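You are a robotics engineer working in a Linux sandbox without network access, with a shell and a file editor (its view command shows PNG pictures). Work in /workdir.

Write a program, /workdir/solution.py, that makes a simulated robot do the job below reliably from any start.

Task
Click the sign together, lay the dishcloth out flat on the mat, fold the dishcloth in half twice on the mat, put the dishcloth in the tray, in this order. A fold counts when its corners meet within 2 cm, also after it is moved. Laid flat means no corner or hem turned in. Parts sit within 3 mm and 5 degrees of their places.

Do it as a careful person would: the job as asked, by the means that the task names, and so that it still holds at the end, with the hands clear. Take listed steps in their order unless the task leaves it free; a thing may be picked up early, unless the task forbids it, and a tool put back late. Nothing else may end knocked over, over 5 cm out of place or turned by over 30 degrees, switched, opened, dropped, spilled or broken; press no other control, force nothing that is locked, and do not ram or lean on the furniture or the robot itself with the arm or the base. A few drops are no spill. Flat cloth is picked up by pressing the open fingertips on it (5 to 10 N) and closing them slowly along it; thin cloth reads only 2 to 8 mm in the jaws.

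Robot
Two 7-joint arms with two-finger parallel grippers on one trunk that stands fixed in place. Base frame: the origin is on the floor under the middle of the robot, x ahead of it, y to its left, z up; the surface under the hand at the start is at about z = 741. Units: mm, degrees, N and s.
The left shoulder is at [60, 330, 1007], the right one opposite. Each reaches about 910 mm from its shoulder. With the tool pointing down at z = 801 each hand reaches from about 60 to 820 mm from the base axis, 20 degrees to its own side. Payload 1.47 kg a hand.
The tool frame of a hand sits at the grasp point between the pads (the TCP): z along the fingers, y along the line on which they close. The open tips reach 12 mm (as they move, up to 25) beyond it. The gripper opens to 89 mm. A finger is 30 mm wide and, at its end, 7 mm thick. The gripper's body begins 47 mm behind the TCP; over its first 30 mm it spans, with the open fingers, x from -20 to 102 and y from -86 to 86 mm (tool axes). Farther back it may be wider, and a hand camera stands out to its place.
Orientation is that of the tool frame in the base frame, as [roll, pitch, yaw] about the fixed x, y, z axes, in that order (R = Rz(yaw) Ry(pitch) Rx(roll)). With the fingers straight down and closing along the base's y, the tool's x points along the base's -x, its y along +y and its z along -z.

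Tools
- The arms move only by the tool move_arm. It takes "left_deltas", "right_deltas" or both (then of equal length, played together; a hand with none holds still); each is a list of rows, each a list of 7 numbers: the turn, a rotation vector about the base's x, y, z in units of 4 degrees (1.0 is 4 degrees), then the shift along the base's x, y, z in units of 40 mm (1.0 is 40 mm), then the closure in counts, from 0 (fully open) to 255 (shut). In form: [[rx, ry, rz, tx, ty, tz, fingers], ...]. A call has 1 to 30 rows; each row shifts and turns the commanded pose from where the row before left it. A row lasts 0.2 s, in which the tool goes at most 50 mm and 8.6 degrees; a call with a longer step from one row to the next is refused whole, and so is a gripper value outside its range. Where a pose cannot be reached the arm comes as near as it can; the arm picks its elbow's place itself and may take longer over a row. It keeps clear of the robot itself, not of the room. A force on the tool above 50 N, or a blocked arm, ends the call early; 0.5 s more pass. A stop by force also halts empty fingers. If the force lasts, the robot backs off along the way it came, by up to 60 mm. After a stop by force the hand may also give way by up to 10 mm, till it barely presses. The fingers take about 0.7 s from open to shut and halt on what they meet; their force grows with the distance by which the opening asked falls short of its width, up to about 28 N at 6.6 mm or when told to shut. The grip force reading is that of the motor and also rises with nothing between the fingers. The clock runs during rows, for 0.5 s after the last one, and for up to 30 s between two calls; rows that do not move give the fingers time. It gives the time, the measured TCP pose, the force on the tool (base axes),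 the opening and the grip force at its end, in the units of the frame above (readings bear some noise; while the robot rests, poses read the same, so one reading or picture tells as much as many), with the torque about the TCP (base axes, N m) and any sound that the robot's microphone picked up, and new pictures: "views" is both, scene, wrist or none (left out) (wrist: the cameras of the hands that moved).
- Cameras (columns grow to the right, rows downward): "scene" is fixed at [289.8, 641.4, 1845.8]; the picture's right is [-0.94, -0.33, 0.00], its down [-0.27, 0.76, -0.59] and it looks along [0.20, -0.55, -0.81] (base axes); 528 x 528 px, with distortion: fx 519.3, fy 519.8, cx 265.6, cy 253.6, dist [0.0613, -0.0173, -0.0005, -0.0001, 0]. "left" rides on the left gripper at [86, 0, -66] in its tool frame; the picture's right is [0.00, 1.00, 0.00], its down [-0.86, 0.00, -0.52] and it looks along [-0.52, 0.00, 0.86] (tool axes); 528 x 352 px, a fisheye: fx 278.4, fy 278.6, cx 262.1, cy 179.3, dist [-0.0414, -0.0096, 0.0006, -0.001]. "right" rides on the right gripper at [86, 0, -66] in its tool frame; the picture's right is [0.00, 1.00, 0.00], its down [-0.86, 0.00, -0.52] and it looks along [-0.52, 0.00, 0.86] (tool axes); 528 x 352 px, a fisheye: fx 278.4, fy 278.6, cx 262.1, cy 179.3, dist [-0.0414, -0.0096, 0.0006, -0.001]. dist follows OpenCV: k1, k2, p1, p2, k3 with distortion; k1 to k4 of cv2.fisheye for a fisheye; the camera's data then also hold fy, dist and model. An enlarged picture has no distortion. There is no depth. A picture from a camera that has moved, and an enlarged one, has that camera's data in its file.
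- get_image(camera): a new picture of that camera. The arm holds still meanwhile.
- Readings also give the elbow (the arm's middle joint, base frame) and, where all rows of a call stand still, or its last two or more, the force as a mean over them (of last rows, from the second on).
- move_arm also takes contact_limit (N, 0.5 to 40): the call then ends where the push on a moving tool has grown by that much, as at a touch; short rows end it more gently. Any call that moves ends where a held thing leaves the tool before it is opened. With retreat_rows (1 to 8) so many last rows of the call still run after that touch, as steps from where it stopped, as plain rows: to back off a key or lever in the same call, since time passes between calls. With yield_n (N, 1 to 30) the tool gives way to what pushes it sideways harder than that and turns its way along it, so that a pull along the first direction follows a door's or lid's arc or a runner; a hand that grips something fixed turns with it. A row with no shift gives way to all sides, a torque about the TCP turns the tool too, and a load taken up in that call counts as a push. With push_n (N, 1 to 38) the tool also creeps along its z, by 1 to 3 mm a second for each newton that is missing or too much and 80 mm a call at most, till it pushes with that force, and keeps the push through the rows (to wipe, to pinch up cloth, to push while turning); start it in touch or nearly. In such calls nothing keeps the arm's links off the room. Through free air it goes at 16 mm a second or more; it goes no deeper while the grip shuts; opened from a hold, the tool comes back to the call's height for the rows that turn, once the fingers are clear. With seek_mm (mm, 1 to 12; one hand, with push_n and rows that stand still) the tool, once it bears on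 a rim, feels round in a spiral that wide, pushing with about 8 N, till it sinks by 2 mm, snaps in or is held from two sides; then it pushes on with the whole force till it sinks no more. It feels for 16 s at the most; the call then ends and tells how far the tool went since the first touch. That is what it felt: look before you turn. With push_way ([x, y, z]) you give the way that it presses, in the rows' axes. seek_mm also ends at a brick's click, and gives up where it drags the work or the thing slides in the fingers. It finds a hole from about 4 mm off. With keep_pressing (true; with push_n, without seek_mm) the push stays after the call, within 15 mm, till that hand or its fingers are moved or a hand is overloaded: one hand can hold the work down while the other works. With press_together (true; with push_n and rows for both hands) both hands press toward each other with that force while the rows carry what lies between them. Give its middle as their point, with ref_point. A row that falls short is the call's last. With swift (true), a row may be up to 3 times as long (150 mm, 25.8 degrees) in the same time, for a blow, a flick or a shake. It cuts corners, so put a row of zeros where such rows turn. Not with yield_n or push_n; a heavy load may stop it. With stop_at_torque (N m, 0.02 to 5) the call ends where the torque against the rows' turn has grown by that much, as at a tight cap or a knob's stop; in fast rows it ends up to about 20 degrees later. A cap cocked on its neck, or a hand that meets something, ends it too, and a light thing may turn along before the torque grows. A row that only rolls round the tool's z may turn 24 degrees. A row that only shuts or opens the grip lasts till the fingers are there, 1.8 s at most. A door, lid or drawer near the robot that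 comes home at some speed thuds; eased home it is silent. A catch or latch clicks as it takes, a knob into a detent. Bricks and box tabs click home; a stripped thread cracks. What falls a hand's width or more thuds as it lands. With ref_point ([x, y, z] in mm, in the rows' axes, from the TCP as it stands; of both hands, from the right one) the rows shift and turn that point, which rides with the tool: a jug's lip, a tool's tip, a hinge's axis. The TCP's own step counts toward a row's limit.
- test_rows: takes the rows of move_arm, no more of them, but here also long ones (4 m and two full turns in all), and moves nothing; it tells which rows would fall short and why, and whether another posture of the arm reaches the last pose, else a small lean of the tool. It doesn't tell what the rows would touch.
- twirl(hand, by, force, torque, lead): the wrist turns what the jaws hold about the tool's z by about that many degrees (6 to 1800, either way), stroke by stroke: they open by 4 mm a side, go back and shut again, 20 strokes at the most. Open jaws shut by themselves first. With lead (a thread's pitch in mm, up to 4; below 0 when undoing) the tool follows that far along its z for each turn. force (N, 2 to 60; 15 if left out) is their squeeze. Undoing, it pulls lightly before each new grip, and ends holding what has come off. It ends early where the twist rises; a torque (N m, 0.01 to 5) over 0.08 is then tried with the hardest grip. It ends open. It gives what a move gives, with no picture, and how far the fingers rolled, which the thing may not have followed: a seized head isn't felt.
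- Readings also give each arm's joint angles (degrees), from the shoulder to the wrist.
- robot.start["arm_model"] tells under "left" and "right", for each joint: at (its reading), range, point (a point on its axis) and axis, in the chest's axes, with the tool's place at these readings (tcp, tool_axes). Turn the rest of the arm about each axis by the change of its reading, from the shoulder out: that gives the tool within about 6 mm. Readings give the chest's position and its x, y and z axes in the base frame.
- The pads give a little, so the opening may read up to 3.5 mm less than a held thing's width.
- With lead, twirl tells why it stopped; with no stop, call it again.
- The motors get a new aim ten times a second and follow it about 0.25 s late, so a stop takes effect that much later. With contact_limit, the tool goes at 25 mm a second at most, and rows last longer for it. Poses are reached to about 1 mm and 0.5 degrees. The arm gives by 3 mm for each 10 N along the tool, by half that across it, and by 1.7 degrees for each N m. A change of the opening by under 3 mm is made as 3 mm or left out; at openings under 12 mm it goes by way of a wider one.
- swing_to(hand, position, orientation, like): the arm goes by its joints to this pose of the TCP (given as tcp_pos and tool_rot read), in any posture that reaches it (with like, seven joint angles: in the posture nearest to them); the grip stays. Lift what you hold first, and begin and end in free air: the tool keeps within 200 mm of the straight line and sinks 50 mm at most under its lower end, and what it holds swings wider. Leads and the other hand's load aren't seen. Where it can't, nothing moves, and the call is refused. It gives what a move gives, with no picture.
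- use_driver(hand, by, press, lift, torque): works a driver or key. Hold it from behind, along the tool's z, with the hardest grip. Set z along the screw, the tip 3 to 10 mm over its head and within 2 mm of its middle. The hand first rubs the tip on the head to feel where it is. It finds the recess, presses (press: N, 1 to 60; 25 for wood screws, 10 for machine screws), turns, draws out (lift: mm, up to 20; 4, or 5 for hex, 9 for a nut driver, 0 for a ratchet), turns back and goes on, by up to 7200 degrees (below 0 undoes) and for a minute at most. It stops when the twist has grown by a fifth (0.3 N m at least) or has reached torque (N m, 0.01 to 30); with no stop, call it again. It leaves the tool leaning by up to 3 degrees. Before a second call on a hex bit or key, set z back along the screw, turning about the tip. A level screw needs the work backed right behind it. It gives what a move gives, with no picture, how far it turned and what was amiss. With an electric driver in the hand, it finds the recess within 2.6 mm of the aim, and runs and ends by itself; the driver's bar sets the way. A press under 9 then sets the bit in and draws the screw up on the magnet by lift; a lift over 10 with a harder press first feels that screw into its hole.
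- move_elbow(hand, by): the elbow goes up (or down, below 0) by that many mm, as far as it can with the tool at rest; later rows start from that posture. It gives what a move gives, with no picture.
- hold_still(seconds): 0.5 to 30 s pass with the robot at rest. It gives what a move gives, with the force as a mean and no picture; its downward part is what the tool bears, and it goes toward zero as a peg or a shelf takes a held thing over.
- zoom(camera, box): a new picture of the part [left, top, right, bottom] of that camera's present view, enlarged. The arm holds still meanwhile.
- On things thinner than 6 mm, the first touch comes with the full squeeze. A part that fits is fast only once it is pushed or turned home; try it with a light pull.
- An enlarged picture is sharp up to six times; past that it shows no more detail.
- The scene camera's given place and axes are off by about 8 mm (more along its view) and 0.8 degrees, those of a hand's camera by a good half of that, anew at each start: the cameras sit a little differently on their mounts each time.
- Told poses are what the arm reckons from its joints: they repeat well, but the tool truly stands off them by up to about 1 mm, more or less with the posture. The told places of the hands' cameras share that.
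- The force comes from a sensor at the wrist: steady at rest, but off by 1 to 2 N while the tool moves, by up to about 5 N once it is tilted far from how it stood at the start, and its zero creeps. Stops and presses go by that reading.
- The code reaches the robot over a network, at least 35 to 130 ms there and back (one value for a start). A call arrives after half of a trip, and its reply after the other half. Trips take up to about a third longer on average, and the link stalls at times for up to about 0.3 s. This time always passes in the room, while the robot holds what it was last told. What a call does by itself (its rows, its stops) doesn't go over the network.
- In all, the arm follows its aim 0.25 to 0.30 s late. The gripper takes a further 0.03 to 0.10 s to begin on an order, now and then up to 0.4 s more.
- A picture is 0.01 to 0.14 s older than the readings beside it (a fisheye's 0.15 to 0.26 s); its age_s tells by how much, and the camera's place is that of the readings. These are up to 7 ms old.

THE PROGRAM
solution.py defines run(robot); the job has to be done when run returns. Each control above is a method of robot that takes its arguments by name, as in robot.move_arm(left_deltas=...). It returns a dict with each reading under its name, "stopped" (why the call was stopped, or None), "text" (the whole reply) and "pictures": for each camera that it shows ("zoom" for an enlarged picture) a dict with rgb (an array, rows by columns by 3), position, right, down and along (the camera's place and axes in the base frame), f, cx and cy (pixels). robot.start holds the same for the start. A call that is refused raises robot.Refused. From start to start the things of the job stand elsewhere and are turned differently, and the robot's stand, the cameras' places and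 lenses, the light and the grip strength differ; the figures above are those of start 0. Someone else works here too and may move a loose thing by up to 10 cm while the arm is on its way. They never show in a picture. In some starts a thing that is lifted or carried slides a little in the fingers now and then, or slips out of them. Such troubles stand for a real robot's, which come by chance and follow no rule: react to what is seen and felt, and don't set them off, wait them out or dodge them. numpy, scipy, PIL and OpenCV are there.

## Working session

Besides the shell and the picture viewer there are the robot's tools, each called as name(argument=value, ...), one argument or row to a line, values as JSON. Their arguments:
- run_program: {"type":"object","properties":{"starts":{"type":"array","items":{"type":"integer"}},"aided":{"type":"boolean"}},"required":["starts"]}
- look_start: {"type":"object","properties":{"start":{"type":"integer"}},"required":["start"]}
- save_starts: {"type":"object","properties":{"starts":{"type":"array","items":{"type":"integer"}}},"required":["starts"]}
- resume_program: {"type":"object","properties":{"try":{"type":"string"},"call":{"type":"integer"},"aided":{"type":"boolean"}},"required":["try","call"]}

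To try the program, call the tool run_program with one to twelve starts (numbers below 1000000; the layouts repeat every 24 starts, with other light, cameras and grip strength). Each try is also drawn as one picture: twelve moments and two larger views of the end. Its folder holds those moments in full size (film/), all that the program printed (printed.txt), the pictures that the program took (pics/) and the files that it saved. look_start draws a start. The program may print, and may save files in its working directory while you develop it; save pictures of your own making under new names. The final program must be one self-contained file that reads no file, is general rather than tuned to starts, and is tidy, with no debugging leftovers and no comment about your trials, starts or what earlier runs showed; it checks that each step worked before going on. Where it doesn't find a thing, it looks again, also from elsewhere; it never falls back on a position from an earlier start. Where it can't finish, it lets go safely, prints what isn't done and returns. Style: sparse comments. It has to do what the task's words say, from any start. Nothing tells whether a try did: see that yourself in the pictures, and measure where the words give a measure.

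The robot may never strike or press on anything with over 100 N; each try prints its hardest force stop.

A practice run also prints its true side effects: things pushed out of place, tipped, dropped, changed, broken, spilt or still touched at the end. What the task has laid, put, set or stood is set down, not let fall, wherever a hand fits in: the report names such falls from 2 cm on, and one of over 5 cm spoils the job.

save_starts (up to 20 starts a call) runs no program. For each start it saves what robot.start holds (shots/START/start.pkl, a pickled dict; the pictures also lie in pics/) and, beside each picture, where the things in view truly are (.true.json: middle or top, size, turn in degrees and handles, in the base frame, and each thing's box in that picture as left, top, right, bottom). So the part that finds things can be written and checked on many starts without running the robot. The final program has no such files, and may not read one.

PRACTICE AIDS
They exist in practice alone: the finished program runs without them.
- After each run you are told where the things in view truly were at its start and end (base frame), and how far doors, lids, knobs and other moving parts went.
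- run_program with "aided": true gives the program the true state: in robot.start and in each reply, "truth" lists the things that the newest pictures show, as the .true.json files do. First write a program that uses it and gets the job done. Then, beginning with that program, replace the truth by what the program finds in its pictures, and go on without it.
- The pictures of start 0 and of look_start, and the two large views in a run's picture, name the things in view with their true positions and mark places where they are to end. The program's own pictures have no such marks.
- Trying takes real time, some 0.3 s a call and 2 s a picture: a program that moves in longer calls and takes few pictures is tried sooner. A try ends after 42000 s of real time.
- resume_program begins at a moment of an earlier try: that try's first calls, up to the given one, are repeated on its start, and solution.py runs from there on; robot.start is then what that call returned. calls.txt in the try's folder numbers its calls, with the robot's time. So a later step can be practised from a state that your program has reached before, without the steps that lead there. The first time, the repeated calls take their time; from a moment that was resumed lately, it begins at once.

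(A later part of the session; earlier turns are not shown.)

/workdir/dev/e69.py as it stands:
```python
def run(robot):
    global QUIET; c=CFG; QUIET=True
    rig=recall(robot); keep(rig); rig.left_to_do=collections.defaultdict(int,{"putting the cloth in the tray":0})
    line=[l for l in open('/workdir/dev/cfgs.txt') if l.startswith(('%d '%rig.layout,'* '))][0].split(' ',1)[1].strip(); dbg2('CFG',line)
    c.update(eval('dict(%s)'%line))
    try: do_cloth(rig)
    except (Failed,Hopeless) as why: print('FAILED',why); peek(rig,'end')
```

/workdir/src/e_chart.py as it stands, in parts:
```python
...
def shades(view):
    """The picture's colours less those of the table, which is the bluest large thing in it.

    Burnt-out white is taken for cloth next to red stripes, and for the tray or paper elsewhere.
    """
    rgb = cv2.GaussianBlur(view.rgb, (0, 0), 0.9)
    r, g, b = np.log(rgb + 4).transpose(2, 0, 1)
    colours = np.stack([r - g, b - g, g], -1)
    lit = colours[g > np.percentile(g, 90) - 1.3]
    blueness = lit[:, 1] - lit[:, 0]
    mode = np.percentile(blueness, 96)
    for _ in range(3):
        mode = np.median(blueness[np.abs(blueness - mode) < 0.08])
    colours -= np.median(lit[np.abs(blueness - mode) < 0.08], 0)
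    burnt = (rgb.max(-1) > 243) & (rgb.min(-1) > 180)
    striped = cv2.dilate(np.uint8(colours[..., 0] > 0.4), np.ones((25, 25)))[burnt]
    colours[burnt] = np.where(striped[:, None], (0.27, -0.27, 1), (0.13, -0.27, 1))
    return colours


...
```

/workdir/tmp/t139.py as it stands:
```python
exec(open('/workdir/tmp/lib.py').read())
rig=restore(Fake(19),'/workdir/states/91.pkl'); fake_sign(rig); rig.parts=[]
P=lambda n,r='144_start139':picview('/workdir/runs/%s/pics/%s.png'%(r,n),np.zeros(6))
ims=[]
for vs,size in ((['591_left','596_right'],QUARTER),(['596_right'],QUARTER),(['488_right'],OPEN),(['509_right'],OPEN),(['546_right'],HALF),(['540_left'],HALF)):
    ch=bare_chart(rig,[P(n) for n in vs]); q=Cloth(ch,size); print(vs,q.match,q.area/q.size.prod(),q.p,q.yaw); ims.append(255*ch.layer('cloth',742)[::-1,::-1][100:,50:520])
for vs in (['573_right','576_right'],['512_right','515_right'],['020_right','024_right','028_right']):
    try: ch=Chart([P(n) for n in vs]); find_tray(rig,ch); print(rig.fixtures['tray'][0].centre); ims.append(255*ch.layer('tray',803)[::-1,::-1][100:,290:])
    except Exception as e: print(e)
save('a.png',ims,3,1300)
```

View /workdir/tmp/a.png

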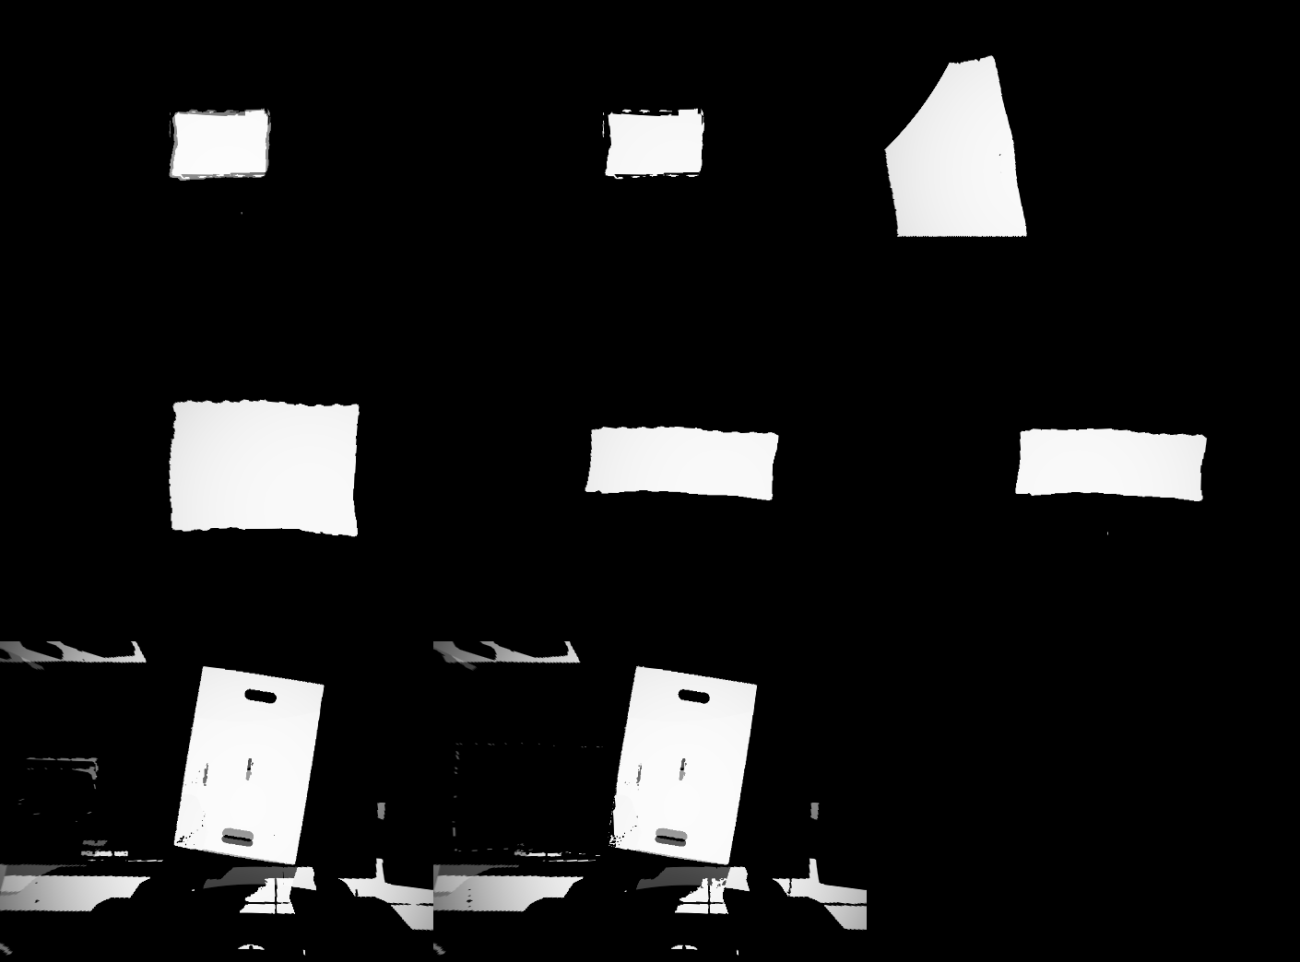

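```bash
cd /workdir && sed -i 's/colours\[..., 0\] > 0.4), np.ones((25, 25))/colours[..., 0] > 0.35), np.ones((31, 31))/' src/e_chart.py && python tmp/t139.py; rm -f log.txt; cat tmp/t_stuck.py; cat tmp/t_drop.py
```

```text
['591_left', '596_right'] 0.9509869 1.0252482269503547 [504. 162. 740.] 90.0
['596_right'] 0.9429592 0.9954609929078014 [506. 158. 740.] 90.0
['488_right'] 0.7505943 0.7642198581560283 [476. 464. 740.] 11.0
['509_right'] 0.9320782 0.966418439716312 [498.  70. 740.] 88.5
['546_right'] 0.9103812 0.9650354609929078 [512. 104. 740.] 88.0
['540_left'] 0.89987826 0.9559574468085107 [508. 112. 740.] 88.0
[ 556. -322.  772.]
[ 554. -320.  772.]
[Errno 2] No such file or directory: '/workdir/runs/144_start139/pics/028_right.json'
exec(open('/workdir/tmp/lib.py').read())
dbg2=lambda *a:0
def scene(n,run):
    rig=Rig(Fake(n%24)); d='/workdir/runs/%s_start%d/pics/'%(run,n)
    views=[picview(f,np.zeros(6)) for s in ('left','right') for f in sorted(glob.glob(d+'*_%s.png'%s))[1:4]]
    chart=Chart(views); find_furniture(rig,chart)
    try: find_tray(rig,chart)
    except Failed as e: print(e); rig.fixtures['tray']=[]
    return rig
def lying(p,yaw): R=turn(Z,yaw)@turn(Y,90); return Post(at(p,749)-R[:,2]*35.5,R)
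if __name__=='__main__':
  for n,post,others in ((92,lying((790,-133),11),[Frame(at((681,-186),740),turn(Z,-6))]),(93,lying((733,-127),-174),[Frame(at((787,-276),740),turn(Z,92))])):
    rig=scene(n,'128'); foot=Foot(at((665,50),740),turn(Z,-90)); rig.parts=[foot,post]+others
    print(n,[(b.centre.round(),bearing(b.R[:,1]).round()) for b in rig.fixtures['leaflet']], 'gap',rig.clearance(np.c_[post.pieces()[0],np.zeros(48)],[post],False))
    grips=post.grips(); hand=rig.right; out=[]
    for g in grips:
        p,R=compose(post.pose,g.take); balls=hand.shape(p+np.outer((0,.4,1),Z*HOVER),np.tile(R,(3,1,1)),opening_for(g.width)); above=balls[0,:,2]-balls[0,:,3]-TABLE
        out.append((rig.clearance(balls,[post],False).min().round(1),above.min().round(1),hand.chain.postures(p,R)[1][0].round(1),g.width,fmt(R[:,2]*100),fmt(R[:,0]*100)))
    for o in sorted(out,reverse=True)[:8]: print('  ',*o)
    c=effort(hand,grips,[post.pose])[:,0]; print(np.sort(c)[:8])
exec(open('/workdir/tmp/t_side2.py').read().split("if __name__=='__main__':\n  rig")[0])
import sys,time
def load(n):
    rig=restore(Fake(n%24),'/workdir/states/%d.pkl'%n); rig.parts=rig.all(Foot); rig.fixtures.pop('sign',0); return rig
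def story(rig,part,seat):
    out=[]
    for _ in range(6):
        spot=free_spot(rig); w=plan(rig,part,seat,spot)
        if w:
            out.append(w[0].side[0]+('F' if w[3] else 'U' if w[2][1][2,2]>.8 else 'L')+'%d'%w[1].width)
            if w[3]: return out
            part.place(*w[2])
        else:
            try: s=way_out(rig,part,spot)
            except Failed: return out+['STUCK']
            d=s.track[-1][0]-s.track[0][0]; part.place(part.p+d,part.R); out.append('drag%s c%.0f'%(fmt(d[:2]),s.cost))
    return out+['LOOP']
if __name__=='__main__':
  rng=np.random.default_rng(int(sys.argv[2])); names=sorted(int(f.split('/')[-1][:-4]) for f in glob.glob('/workdir/states/*.pkl') if f.split('/')[-1][:-4].isdigit())
  for k in range(int(sys.argv[1])):
    n=rng.choice(names); rig=load(n); foot=rig.parts[0]; kind=(Post,Post,Frame,Clip)[k%4]
    while True:
        c=foot.p+rng.normal(size=3)*(60,120,0); yaw=rng.uniform(0,360)
        part=lying(c,yaw) if kind is Post else side(kind,at(c,750 if kind is Frame else 746),yaw)
        g=rig.clearance(part.balls()[None],floor=False)[0]
        if g>-2 and rig.fixtures['leaflet'][1].distance(part.centre)<rig.fixtures['leaflet'][0].distance(part.centre)-150 and (kind is not Post or g<25): break
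    seat=compose(foot.pose,(np.array({Post:(32,0,14),Frame:(0,0,74),Clip:(0,0,141)}[kind],float),np.eye(3)))
    rig.parts.append(part); t=time.time(); print(n,part.name,fmt(part.centre-foot.p),round(yaw),'gap',round(g),story(rig,part,seat),round(time.time()-t),flush=True)
```

```bash
cd /workdir && grep -n '"tray"\|hollow_tray' src/*.py dev/e69.py dev/e71.py | cut -c1-190; sed -n 1,12p tmp/t_side2.py
```

```text
src/e_chart.py:9:    "tray": ((-0.14, 0.15), (-0.45, -0.15), (0.42, 2)),
src/e_chart.py:175:    evidence = chart.layer("tray", 803) - chart.layer("table", 803) - chart.layer("mat", 803)
src/e_chart.py:181:    rig.fixtures["tray"] = [Box(p + Z * 32, turn(Z, yaw), (412, 280, 64))]
src/h_cloth.py:13:        fabric, ground = chart.layer("cloth", MAT + 1), sum(chart.layer(shade, MAT + 1) for shade in ("mat", "table", "tray"))
src/h_cloth.py:226:    goal = centre + Y * np.clip(35 - rig.fixtures["tray"][0].distance(hem).min(), 0, 14)
src/i_fold.py:14:def hollow_tray(rig):
src/i_fold.py:16:    tray = rig.fixtures["tray"][0]
src/i_fold.py:17:    rig.fixtures["tray"] = [Box(tray.centre + tray.R[:, axis] * sign * (tray.half[axis] - inset), tray.R @ turn((Y, -X)[axis], sign * lean),
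src/i_fold.py:23:        rig.fixtures["tray"] = [tray]
src/i_fold.py:29:    yaw = np.clip(bearing(first - X * 22 - tray_goal(rig.fixtures["tray"][0], first)), 90 - CFG['al'], 90 + CFG['al'])
src/i_fold.py:32:    with hollow_tray(rig):
src/i_fold.py:156:    with hollow_tray(rig):
src/i_fold.py:178:    tray = rig.fixtures["tray"][0]
src/i_fold.py:184:    centre = rig.fixtures["tray"][0].centre
src/i_fold.py:211:    with hollow_tray(rig) as tray:
exec(open('/workdir/tmp/t_stuck.py').read().split("if __name__")[0])
def side(kind,c,yaw):
    R=turn(Z,yaw)@turn(X,90); q=kind(Z*0,R); return kind(np.array(c,float)-q.centre,R)
def geo(hand,g,pose,hold):
    p,R=compose(pose,g.hold if hold else g.take); b=hand.shape(p,R,opening_for(g.width))[0]; ab=b[:,2]-b[:,3]-TABLE
    return 'lean %4.0f low %5.1f big %5.1f'%(np.degrees(np.arctan2(R[2,0],-R[2,2])),ab.min(),ab[b[:,3]>8].min())
if __name__=='__main__':
  rig=scene(92,'132'); foot=Foot(at((664,51),740),turn(Z,-90))
  for part in (side(Clip,(708,418,746),80),side(Frame,(689,-155,750),122)):
    rig.parts=[foot,part]; rest=part.rests(free_spot(rig))[0]
    for g in part.grips():
        if abs(g.take[1][0,1])>.9 and g.take[1][0,1]>0 and g.take[0][0]>=-1: print(part.name,g.width,geo(rig.left,g,part.pose,0),'|',geo(rig.left,g,rest,1))
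```

```bash
cd /workdir && ls && wc -l src/*.py
```

```text
dev
fin.sh
lastz.sh
lastz2.sh
lg.sh
mk.sh
ms.sh
ov.sh
pics
pk.sh
runs
shots
solution.py
src
start0
states
tmp
   415 src/a_core.py
    81 src/b_view.py
   124 src/c_fit.py
   242 src/d_parts.py
   143 src/dbg.py
   308 src/e_chart.py
    95 src/f_plan.py
   327 src/g_sign.py
   238 src/h_cloth.py
   223 src/i_fold.py
    88 src/j_main.py
  2284 total
```

```bash
cd /workdir && cat src/a_core.py src/b_view.py
```

```text
"""Click the price sign together, then lay out, fold twice and put away the dishcloth."""
import collections
import contextlib
import functools
import itertools
import re

import cv2
import numpy as np
from scipy.optimize import least_squares
from scipy.spatial.transform import Rotation

X, Y, Z = np.eye(3)
TABLE = 740.0
MAT = 741.0


class Failed(Exception):
    """A step did not work."""


class Hopeless(Exception):
    """Trying again will not help."""


# ---------------------------------------------------------------- geometry

def unit(v):
    v = np.asarray(v, float)
    return v / np.linalg.norm(v, axis=-1, keepdims=True)


def norm(v):
    return np.linalg.norm(v, axis=-1)


def sin(deg):
    return np.sin(np.radians(deg))


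def cos(deg):
    return np.cos(np.radians(deg))


def wrap(deg, period=360):
    return (deg + period / 2) % period - period / 2


def heading(deg):
    return np.array([cos(deg), sin(deg), 0.0])


def bearing(v):
    return np.degrees(np.arctan2(v[1], v[0]))


def at(p, z):
    return np.array([p[0], p[1], z], float)


def turn(axis, deg):
    return Rotation.from_rotvec(unit(axis) * np.radians(deg)).as_matrix()


def turn_between(R0, R1):
    return Rotation.from_matrix(R1 @ R0.T).as_rotvec(degrees=True)


def tool(azimuth, tilt=0.0, roll=0.0):
    """Fingers down, camera side toward the azimuth; a positive tilt points them to that side."""
    return turn(Z, azimuth) @ turn(Y, -tilt) @ turn(X, roll) @ np.diag([1.0, -1.0, -1.0])


def tip(width):
    """How far the fingertips reach beyond the TCP at this opening."""
    return 12 + 13 * np.sqrt(max(0.0, 1 - (width / 89) ** 2))


def ramp(n):
    return np.arange(1, n + 1) / n


def polyline(points, step):
    points = np.array(points, float)
    s = np.r_[0, np.cumsum(norm(np.diff(points, axis=0)))]
    marks = ramp(int(np.ceil(s[-1] / step))) * s[-1]
    return np.stack([np.interp(marks, s, column) for column in points.T], 1)


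class Box:
    def __init__(self, centre, R, size):
        self.centre, self.R, self.half = np.array(centre, float), R, np.array(size, float) / 2

    def lattice(self):
        return block(*np.outer(self.half, np.linspace(-1, 1, 7))) @ self.R.T + self.centre

    def distance(self, points):
        d = np.abs((points - self.centre) @ self.R) - self.half
        return norm(np.maximum(d, 0)) + np.minimum(d.max(-1), 0)

    def hides(self, origin, points, margin):
        start, ways = (origin - self.centre) @ self.R, (points - origin) @ self.R + 1e-9
        a, b = (-self.half - margin - start) / ways, (self.half + margin - start) / ways
        enter, leave = np.minimum(a, b).max(-1), np.maximum(a, b).min(-1)
        return (enter < leave) & (enter < 1) & (enter > 0)


def boxed(pieces, p, R):
    return [Box(p + R @ (piece.min(0) + piece.max(0)) / 2, R, np.ptp(piece, axis=0)) for piece in pieces]


def balls_in(low, high, radius):
    """Spheres (x, y, z, r) that line the inside of a box."""
    low, high = np.array(low) + radius, np.array(high) - radius
    axes = [np.linspace(a, b, 1 + int(np.ceil(abs(b - a) / (1.6 * radius) - 1e-6))) for a, b in zip(low, high)]
    return np.array([(*p, radius) for p in itertools.product(*axes)])


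@functools.lru_cache(None)
def hand_shape(width):
    w, t = width / 2, tip(width)
    linkage = [(x, w + y, t - z, 10) for x in (-4, 4) for y, z in ((10, 46), (22, 55), (34, 64), (42 - w / 5, 68 + w / 4))]
    finger = np.vstack([balls_in((-15, w, t - 14), (15, w + 7, t), 3.5),
                        balls_in((-15, w, t - 44), (15, w + 14, t - 13), 7), linkage])
    body = np.vstack([balls_in((-24, -51, -75), (24, 51, -46), 12),
                      balls_in((-36, -52, -175), (36, 52, -70), 26),
                      balls_in((-54, -18, -122), (-30, 18, -80), 12),
                      balls_in((76, -20, -102), (110, 20, -60), 14),
                      [(45, 0, -115, 12), (65, 0, -103, 12), (0, 0, -200, 44), (0, 0, -245, 48)]])
    return np.vstack([finger, finger * [1, -1, 1, 1], body])


# ---------------------------------------------------------------- kinematics

class Chain:
    """Batched kinematics of one arm, from the model that the robot tells."""

    def __init__(self, start, side):
        model = start["arm_model"][side]
        origin, axes = np.array(start["chest position"]), np.array(start["chest axes"])
        self.zero, self.limits = np.array(model["at"]), np.array(model["range"])
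        self.points = np.array(model["point"]) @ axes + origin
        self.axes = unit(np.array(model["axis"]) @ axes)
        self.tcp = np.array(model["tcp"]) @ axes + origin
        self.frame = Rotation.from_matrix((np.array(model["tool_axes"]) @ axes).T).as_matrix()
        self.skew = np.array([np.cross(np.eye(3), a) for a in self.axes])
        self.shoulder, self.balked = self.points[0], np.empty((0, 7))

    def forward(self, q):
        d = np.radians(q - self.zero)[..., None, None]
        turns = np.eye(3) + np.sin(d) * self.skew + (1 - np.cos(d)) * (self.skew @ self.skew)
        R, t = np.tile(np.eye(3), (len(q), 1, 1)), np.zeros((len(q), 3))
        points, axes = np.empty((2, len(q), 7, 3))
        for i in range(7):
            points[:, i], axes[:, i] = R @ self.points[i] + t, R @ self.axes[i]
            R = R @ turns[:, i]
            t = points[:, i] - R @ self.points[i]
        return R @ self.tcp + t, R @ self.frame, points, axes

    def linearise(self, q, p, R):
        p0, R0, points, axes = self.forward(q)
        error = np.c_[p - p0, 200 * Rotation.from_matrix(R @ R0.swapaxes(1, 2)).as_rotvec()]
        return error, np.concatenate([np.cross(axes, p0[:, None] - points), 200 * axes], 2)

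    def solve(self, p, R, q, relax=30):
        """Joint angles and a strain figure (above 10: out of reach) for each pose, starting from q."""
        weight = np.array([0, 0, 60, 0, 20, 0, 3.0])
        for i in range(relax + 12):
            error, Jt = self.linearise(q, p, R)
            error *= np.minimum(1, 120 / (norm(error) + 1e-9))[:, None]
            pull = weight * (i < relax)
            step = np.linalg.solve(Jt @ Jt.swapaxes(1, 2) + np.diag(pull + 40),
                                   Jt @ error[..., None] - (pull * np.radians(q))[..., None])[..., 0]
            q = np.clip(q + np.clip(np.degrees(step), -20, 20), self.limits[:, 0] + 3, self.limits[:, 1] - 3)
        error, Jt = self.linearise(q, p, R)
        margin = np.minimum(q - self.limits[:, 0], self.limits[:, 1] - q)
        agility = np.linalg.svd(Jt, compute_uv=False)[:, -1]
        strain = ((q[:, 2] / 50) ** 2 + (q[:, 4] / 70) ** 2 + (q[:, 6] / 170) ** 2
                  + (np.maximum(0, 25 - margin) ** 2).sum(1) / 80
                  + (np.maximum(0, 50 - q[:, 3]) / 9) ** 2 + (np.maximum(0, 50 - agility) / 18) ** 2
                  + 5 * (np.abs(q[:, None] - self.balked).max(2) < 10).sum(1))
        return q, strain + np.where(norm(error) > 1, 100 + norm(error), 0)

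    def postures(self, p, R):
        """The most relaxed posture, elbow up, for each pose."""
        p, R = np.reshape(p, (-1, 3)), np.reshape(R, (-1, 3, 3))
        out = p - 240 * R[:, :, 2] - self.shoulder
        base = np.degrees(np.arctan2(out[:, 1], out[:, 0])) * self.axes[0, 2].round()
        seeds = np.array([(0, 10, 0, 105, q5, q6, q7) for q5, q6 in ((0, 60), (0, -40), (50, 40), (-50, 40))
                          for q7 in (-110, 0, 110)], float)
        q = np.tile(seeds, (len(p), 1))
        q[:, 0] = np.repeat(base, len(seeds))
        q, strain = self.solve(np.repeat(p, len(seeds), 0), np.repeat(R, len(seeds), 0), q)
        best = strain.reshape(len(p), -1).argmin(1) + np.arange(len(p)) * len(seeds)
        return q[best], strain[best]

    def links(self, q):
        """Spheres along the base, the upper arm and the cranked forearm."""
        points, axes = self.forward(q)[2:]
        shoulder, elbow, wrist = points[:, 1], points[:, 3], points[:, 4]
        crank = wrist - axes[:, 4] * ((wrist - elbow) * axes[:, 4]).sum(1, keepdims=True) * 0.7
        balls = [np.c_[a + (b - a) * t, np.full(len(q), radius)] for a, b, radius, count
                 in ((shoulder - Z * 200, shoulder, 76.0, 2), (shoulder, elbow, 66.0, 4), (elbow, crank, 58.0, 2), (crank, wrist, 52.0, 4))
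                 for t in ramp(count)]
        return np.stack(balls, 1)


# ---------------------------------------------------------------- motion

class Rig:
    """The robot with its latest readings and what is known to stand around it."""

    def __init__(self, robot):
        self.robot, self.reading, self.settled, self.rows_played = robot, robot.start, False, 0
        self.fixtures, self.parts = {"unseen": [Box((950, 0, TABLE + 130), np.eye(3), (460, 1400, 260))]}, []
        self.trunk = Box((-35, 0, 1100), np.eye(3), (140, 340, 720))
        self.mat, self.low, self.high, self.doubted = None, None, None, []
        self.dropped, self.uncovered, self.clicks = False, False, 0
        self.left, self.right = self.hands = Hand(self, "left"), Hand(self, "right")

    def call(self, control, **arguments):
        try:
            reply = getattr(self.robot, control)(**arguments)
        except self.robot.Refused as why:
            raise Failed(f"{control} was refused: {why}") from None
        if "left_tcp_pos" in reply:
            self.reading, self.settled = reply, control == "hold_still"
        self.clicks += "snap" in reply["text"]
        return reply

    disturbed = property(lambda self: self.dropped or self.uncovered or any(part.fumbled > 1 for part in self.parts))

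    def all(self, kind):
        return [part for part in self.parts if type(part) is kind]

    def settle(self):
        """Pictures lag behind the readings, so they only count once the arms have come to rest."""
        if not self.settled:
            self.call("hold_still", seconds=0.8)

    def play(self, tracks, **options):
        """Runs (position, orientation, opening) rows for each hand; None keeps a value. Returns why it stopped."""
        for first in range(0, len(next(iter(tracks.values()))), 30):
            before = {hand: (hand.aim_p, hand.aim_R) for hand in tracks}
            rows = {hand.side + "_deltas": [hand.row(*pose) for pose in track[first:first + 30]]
                    for hand, track in tracks.items()}
            try:
                stopped = self.call("move_arm", views="none", **rows, **options)["stopped"]
            except Failed:
                for hand, aim in before.items():
                    hand.aim_p, hand.aim_R = aim
                raise
            self.rows_played = first + next((int(n) for n in re.findall(r"in row (\d+)", stopped or "")), 30)
            for hand in tracks:
                if stopped or "push_n" in options:
                    hand.aim_p = hand.p
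                if stopped and norm(turn_between(hand.R, hand.aim_R)) > 1.5:
                    hand.aim_R = hand.R
            if stopped:
                return stopped
        return None

    def clearance(self, balls, ignore=(), floor=True):
        """Least gap between each set of spheres and the room."""
        gap = balls[..., 2] - TABLE if floor else np.full(balls.shape[:-1], 999.0)
        loose = [part.boxes() for part in self.parts if part not in ignore and not part.holder]
        for box in itertools.chain([self.trunk], *self.fixtures.values(), *loose):
            gap = np.minimum(gap, box.distance(balls[..., :3]))
        return (gap - balls[..., 3]).min(-1)


class Hand:
    def __init__(self, rig, side):
        self.rig, self.side = rig, side
        self.sign = 1 if side == "left" else -1
        self.chain = Chain(rig.robot.start, side)
        self.aim_p, self.aim_R = self.p, self.R
        self.opening = 0.0 if self.read("finger_force") > 10 else float(self.width)
        self.held, self.squeezed = None, 0.0
        self.eye = Eye(self)

    def read(self, name):
        return np.array(self.rig.reading[f"{self.side}_{name}"], float)

    p = property(lambda self: self.read("tcp_pos"))
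    R = property(lambda self: Rotation.from_euler("xyz", self.read("tool_rot"), degrees=True).as_matrix())
    q = property(lambda self: self.read("joint angles"))
    width = property(lambda self: self.read("gripper_width"))
    force = property(lambda self: self.read("ft_force"))
    torque = property(lambda self: self.read("wrist_torque"))
    other = property(lambda self: self.rig.right if self.sign > 0 else self.rig.left)

    def outward(self, p):
        return bearing(p - self.chain.shoulder)

    def row(self, p, R, opening):
        p = self.aim_p if p is None else np.array(p, float)
        R = self.aim_R if R is None else R
        self.opening = self.opening if opening is None else float(opening)
        row = [*turn_between(self.aim_R, R) / 4, *(p - self.aim_p) / 40, np.clip(255 * (1 - self.opening / 89), 0, 255)]
        self.aim_p, self.aim_R = p, R
        return [float(v) for v in row]

    def play(self, track, **options):
        return self.rig.play({self: track}, **options)

    def line(self, p=None, R=None, opening=None, step=25.0, rows=None):
        p = self.aim_p if p is None else np.array(p, float)
        spin = np.zeros(3) if R is None else turn_between(self.aim_R, R)
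        rows = rows or int(max(1, np.ceil(norm(p - self.aim_p) / step), np.ceil(norm(spin) / 6)))
        return [(self.aim_p + (p - self.aim_p) * t,
                 Rotation.from_rotvec(spin * t, degrees=True).as_matrix() @ self.aim_R, opening) for t in ramp(rows)]

    def move(self, p=None, R=None, opening=None, step=25.0, rest=0):
        """A straight move through free air, which has to arrive."""
        p, R = self.aim_p if p is None else p, self.aim_R if R is None else R
        for _ in range(2):
            stopped = self.play(self.line(p, R, opening, step) + [(None, None, None)] * rest)
            if stopped:
                break
            if norm(self.p - p) < 3 and norm(turn_between(self.R, R)) < 2:
                return
            self.aim_p, self.aim_R = self.p, self.R
        raise Failed(f"the {self.side} hand did not arrive: {stopped or 'out of reach'}")

    def grip(self, opening):
        if opening != self.opening:
            self.play([(None, None, opening)] + [(None, None, None)] * (2 if opening == 0 else 0))

    def shape(self, p, R, opening):
        balls = np.vstack([hand_shape(round(float(opening))), *([self.held.balls()] if self.held else [])])
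        centres = np.einsum("nij,kj->nki", np.reshape(R, (-1, 3, 3)), balls[:, :3]) + np.reshape(p, (-1, 1, 3))
        return np.concatenate([centres, np.broadcast_to(balls[:, 3:], (*centres.shape[:2], 1))], 2)

    def body(self, q, opening):
        p, R = self.chain.forward(q)[:2]
        return np.concatenate([self.shape(p, R, opening), self.chain.links(q)], 1)

    def room(self, q, opening, ignore=(), alone=False):
        """Least gap to the room and, unless that is going to make way, to the other arm in each posture."""
        mine = self.body(q, opening)
        if alone:
            return self.rig.clearance(mine, ignore)
        theirs = self.other.body(self.other.q[None], self.other.width)[0]
        large, theirs = mine[:, mine[0, :, 3] > 10], theirs[theirs[:, 3] > 10]
        apart = norm(large[:, :, None, :3] - theirs[:, :3]) - large[:, :, None, 3] - theirs[:, 3]
        return np.minimum(self.rig.clearance(mine, ignore), apart.min((1, 2)) - 30)

    def routes(self, goal):
        """Ways to the goal in joint space: straight, with the arm raised, with the base turning apart, and by detours."""
        start, base = self.q, np.arange(7) == 0
        ups = [np.array([0, -lift, 0, fold, 0, 0, 0.0]) for lift, fold in ((12, 0), (20, 15), (32, 20), (45, 35))]
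        detours = (start + goal) / 2 + np.random.default_rng(0).normal(size=(80, 7)) * np.linspace(12, 40, 80)[:, None]
        vias = [[start + up, goal + up] for up in ups] + [[via] for via in (np.where(base, start, goal), np.where(base, goal, start), *detours)]
        return [[start, goal]] + [[start, *np.clip(via, *(self.chain.limits + [6, -6]).T), goal] for via in vias]

    def route(self, goal):
        """The first way that keeps well clear, or else the clearest."""
        ends, best = self.room(np.array([self.q, goal]), self.width).min(), (-np.inf, None)
        for i, via in enumerate(self.routes(goal)):
            gap = self.room(polyline(via, 4), self.width).min()
            if gap > best[0]:
                best = gap, via
            if best[0] > min(30 if i < 4 else 15, ends - 2):
                break
        if best[0] < min(6, ends - 2):
            dbg2('route', self.q.round(), goal.round(), self.other.q.round(), best[0], ends)  #dbg
            raise Failed(f"no clear way for the {self.side} arm")
        return best[1]

    def swing(self, q):
        """Goes to a posture along the joints' straight line, in parts that the robot takes as given."""
        start = self.q
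        p = self.chain.forward(start + (q - start) * np.linspace(0, 1, 13)[:, None])[0]
        bulge = norm(p - np.linspace(p[0], p[-1], 13)).max()
        if bulge > 120 or p[:, 2].min() < min(p[0, 2], p[-1, 2]) - 30:
            self.swing((start + q) / 2)
            return self.swing(q)
        p, R = (v[0] for v in self.chain.forward(q[None])[:2])
        try:
            stopped = self.rig.call("swing_to", hand=self.side, position=p.tolist(), like=q.tolist(),
                                    orientation=Rotation.from_matrix(R).as_euler("xyz", degrees=True).tolist())["stopped"]
        except Failed:
            if np.abs(q - start).max() < 25:
                raise
            self.swing((start + q) / 2)
            return self.swing(q)
        self.aim_p, self.aim_R = (self.p, self.R) if stopped else (p, R)
        if stopped:
            raise Failed(f"the {self.side} arm was stopped: {stopped}")

    def go(self, p, R, q=None):
        if q is None:
            (q,), (strain,) = self.chain.postures(p, R)
            if strain > 100:
                raise Failed(f"the {self.side} arm cannot reach {np.round(p)}")
        if np.abs(q - self.q).max() < 12 and self.room(polyline([self.q, q + 1e-3], 3), self.width).min() > 10:
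            return self.move(p, R)
        try:
            for posture in self.route(q)[1:]:
                self.swing(posture)
        except Failed:
            self.chain.balked = np.vstack([self.chain.balked, q])
            raise

    def home_in(self, p, R):
        """Corrects for the play in the joints."""
        self.move(p, R, step=10, rest=2)
        if norm(self.p - p) > 0.4:
            self.move(self.aim_p + p - self.p, rest=2)

    def park(self):
        p = np.array([330, self.sign * 600, 1010.0])
        if norm(self.p - p) > 20:
            self.go(p, tool(self.outward(p)))
# ---------------------------------------------------------------- cameras

class View:
    """A hand camera's picture; the mount is a turn and a shift that correct the told camera, in tool axes."""

    def __init__(self, picture, p, R, width, mount=np.zeros(6)):
        self.picture, self.p, self.R, self.width = picture, p, R, float(width)
        self.rgb = picture["rgb"].astype(np.float32)
        self.size = np.array(self.rgb.shape[1::-1])
        self.focal = np.array([picture["f"], picture.get("fy", picture["f"])])
        self.middle = np.array([picture["cx"], picture["cy"]])
        self.fisheye = picture["dist"] if picture.get("model") == "fisheye" else None
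        self.mounted(mount)

    def mounted(self, mount):
        self.mount = mount
        twist = Rotation.from_rotvec(self.R @ mount[3:], degrees=True).as_matrix()
        self.origin = self.picture["position"] + self.R @ mount[:3]
        self.axes = np.array([self.picture[k] for k in ("right", "down", "along")]) @ twist.T
        return self

    def project(self, points):
        q = (points - self.origin) @ self.axes.T
        if self.fisheye is None:
            return q[..., :2] / np.maximum(q[..., 2:], 1) * self.focal + self.middle
        r = norm(q[..., :2])[..., None] + 1e-9
        angle = np.minimum(np.arctan2(r, q[..., 2:]), 1.4)
        return q[..., :2] / r * angle * np.polyval([*self.fisheye[::-1], 1], angle ** 2) * self.focal + self.middle

    def rays(self, pixels):
        q = (np.asarray(pixels, float) - self.middle) / self.focal
        if self.fisheye is None:
            return unit(np.concatenate([q, np.ones_like(q[..., :1])], -1)) @ self.axes
        angle = r = norm(q)[..., None] + 1e-9
        for _ in range(6):
            angle = r / np.polyval([*self.fisheye[::-1], 1], angle ** 2)
        return np.concatenate([q / r * np.sin(angle), np.cos(angle)], -1) @ self.axes

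    def onto(self, pixels, z):
        rays = self.rays(pixels)
        return self.origin + rays * (z - self.origin[2]) / np.minimum(rays[..., 2:], -1e-3)


class Eye:
    def __init__(self, hand):
        self.hand, self.mount, self.calibrated = hand, np.zeros(6), False
        start = hand.rig.robot.start
        first = start["pictures"].get(hand.side) or hand.rig.call("get_image", camera=hand.side)["pictures"][hand.side]
        self.lens = View(first, hand.p, hand.R, hand.width)
        self.place = hand.R.T @ (first["position"] - hand.p)
        self.axis = hand.R.T @ first["along"]

    def view(self, picture):
        return View(picture, self.hand.p, self.hand.R, self.hand.width, self.mount)

    def wide(self):
        self.hand.rig.settle()
        return self.view(self.hand.rig.call("get_image", camera=self.hand.side)["pictures"][self.hand.side])

    def zoom(self, point, size):
        """An enlarged picture about this many millimetres across."""
        hand, lens = self.hand, self.lens.mounted(self.mount)
        hand.rig.settle()
        point = lens.p + lens.R @ hand.R.T @ (point - hand.p)
        half = np.clip(np.arctan(size / 2 / norm(point - lens.origin)) * lens.focal[0], 30, lens.size[1] / 2 - 1)
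        middle = np.clip(lens.project(point), half, lens.size - half)
        box = [int(v) for v in (*(middle - half), *(middle + half))]
        return self.view(hand.rig.call("zoom", camera=hand.side, box=box)["pictures"]["zoom"])

    def pose(self, point, R, distance, pitch=0.0):
        """Where the TCP has to be to see the point at this distance, so many degrees above the picture's middle."""
        return point - R @ (turn(Y, pitch) @ self.axis * distance + self.place)

    def vantages(self, point, azimuths, tilts, distances, pitch=12.0, alone=False):
        """Reachable, clear poses (p, R, q, strain) from which the point is seen."""
        hand = self.hand
        poses = [(self.pose(point, tool(azimuth, tilt), distance, pitch), tool(azimuth, tilt))
                 for azimuth in azimuths for tilt in tilts for distance in distances]
        q, strain = hand.chain.postures(*map(np.array, zip(*poses)))
        clear = hand.room(q, 89, alone=alone) > 12
        return [(*pose, q[i], strain[i]) for i, pose in enumerate(poses) if clear[i] and strain[i] < 9]
```

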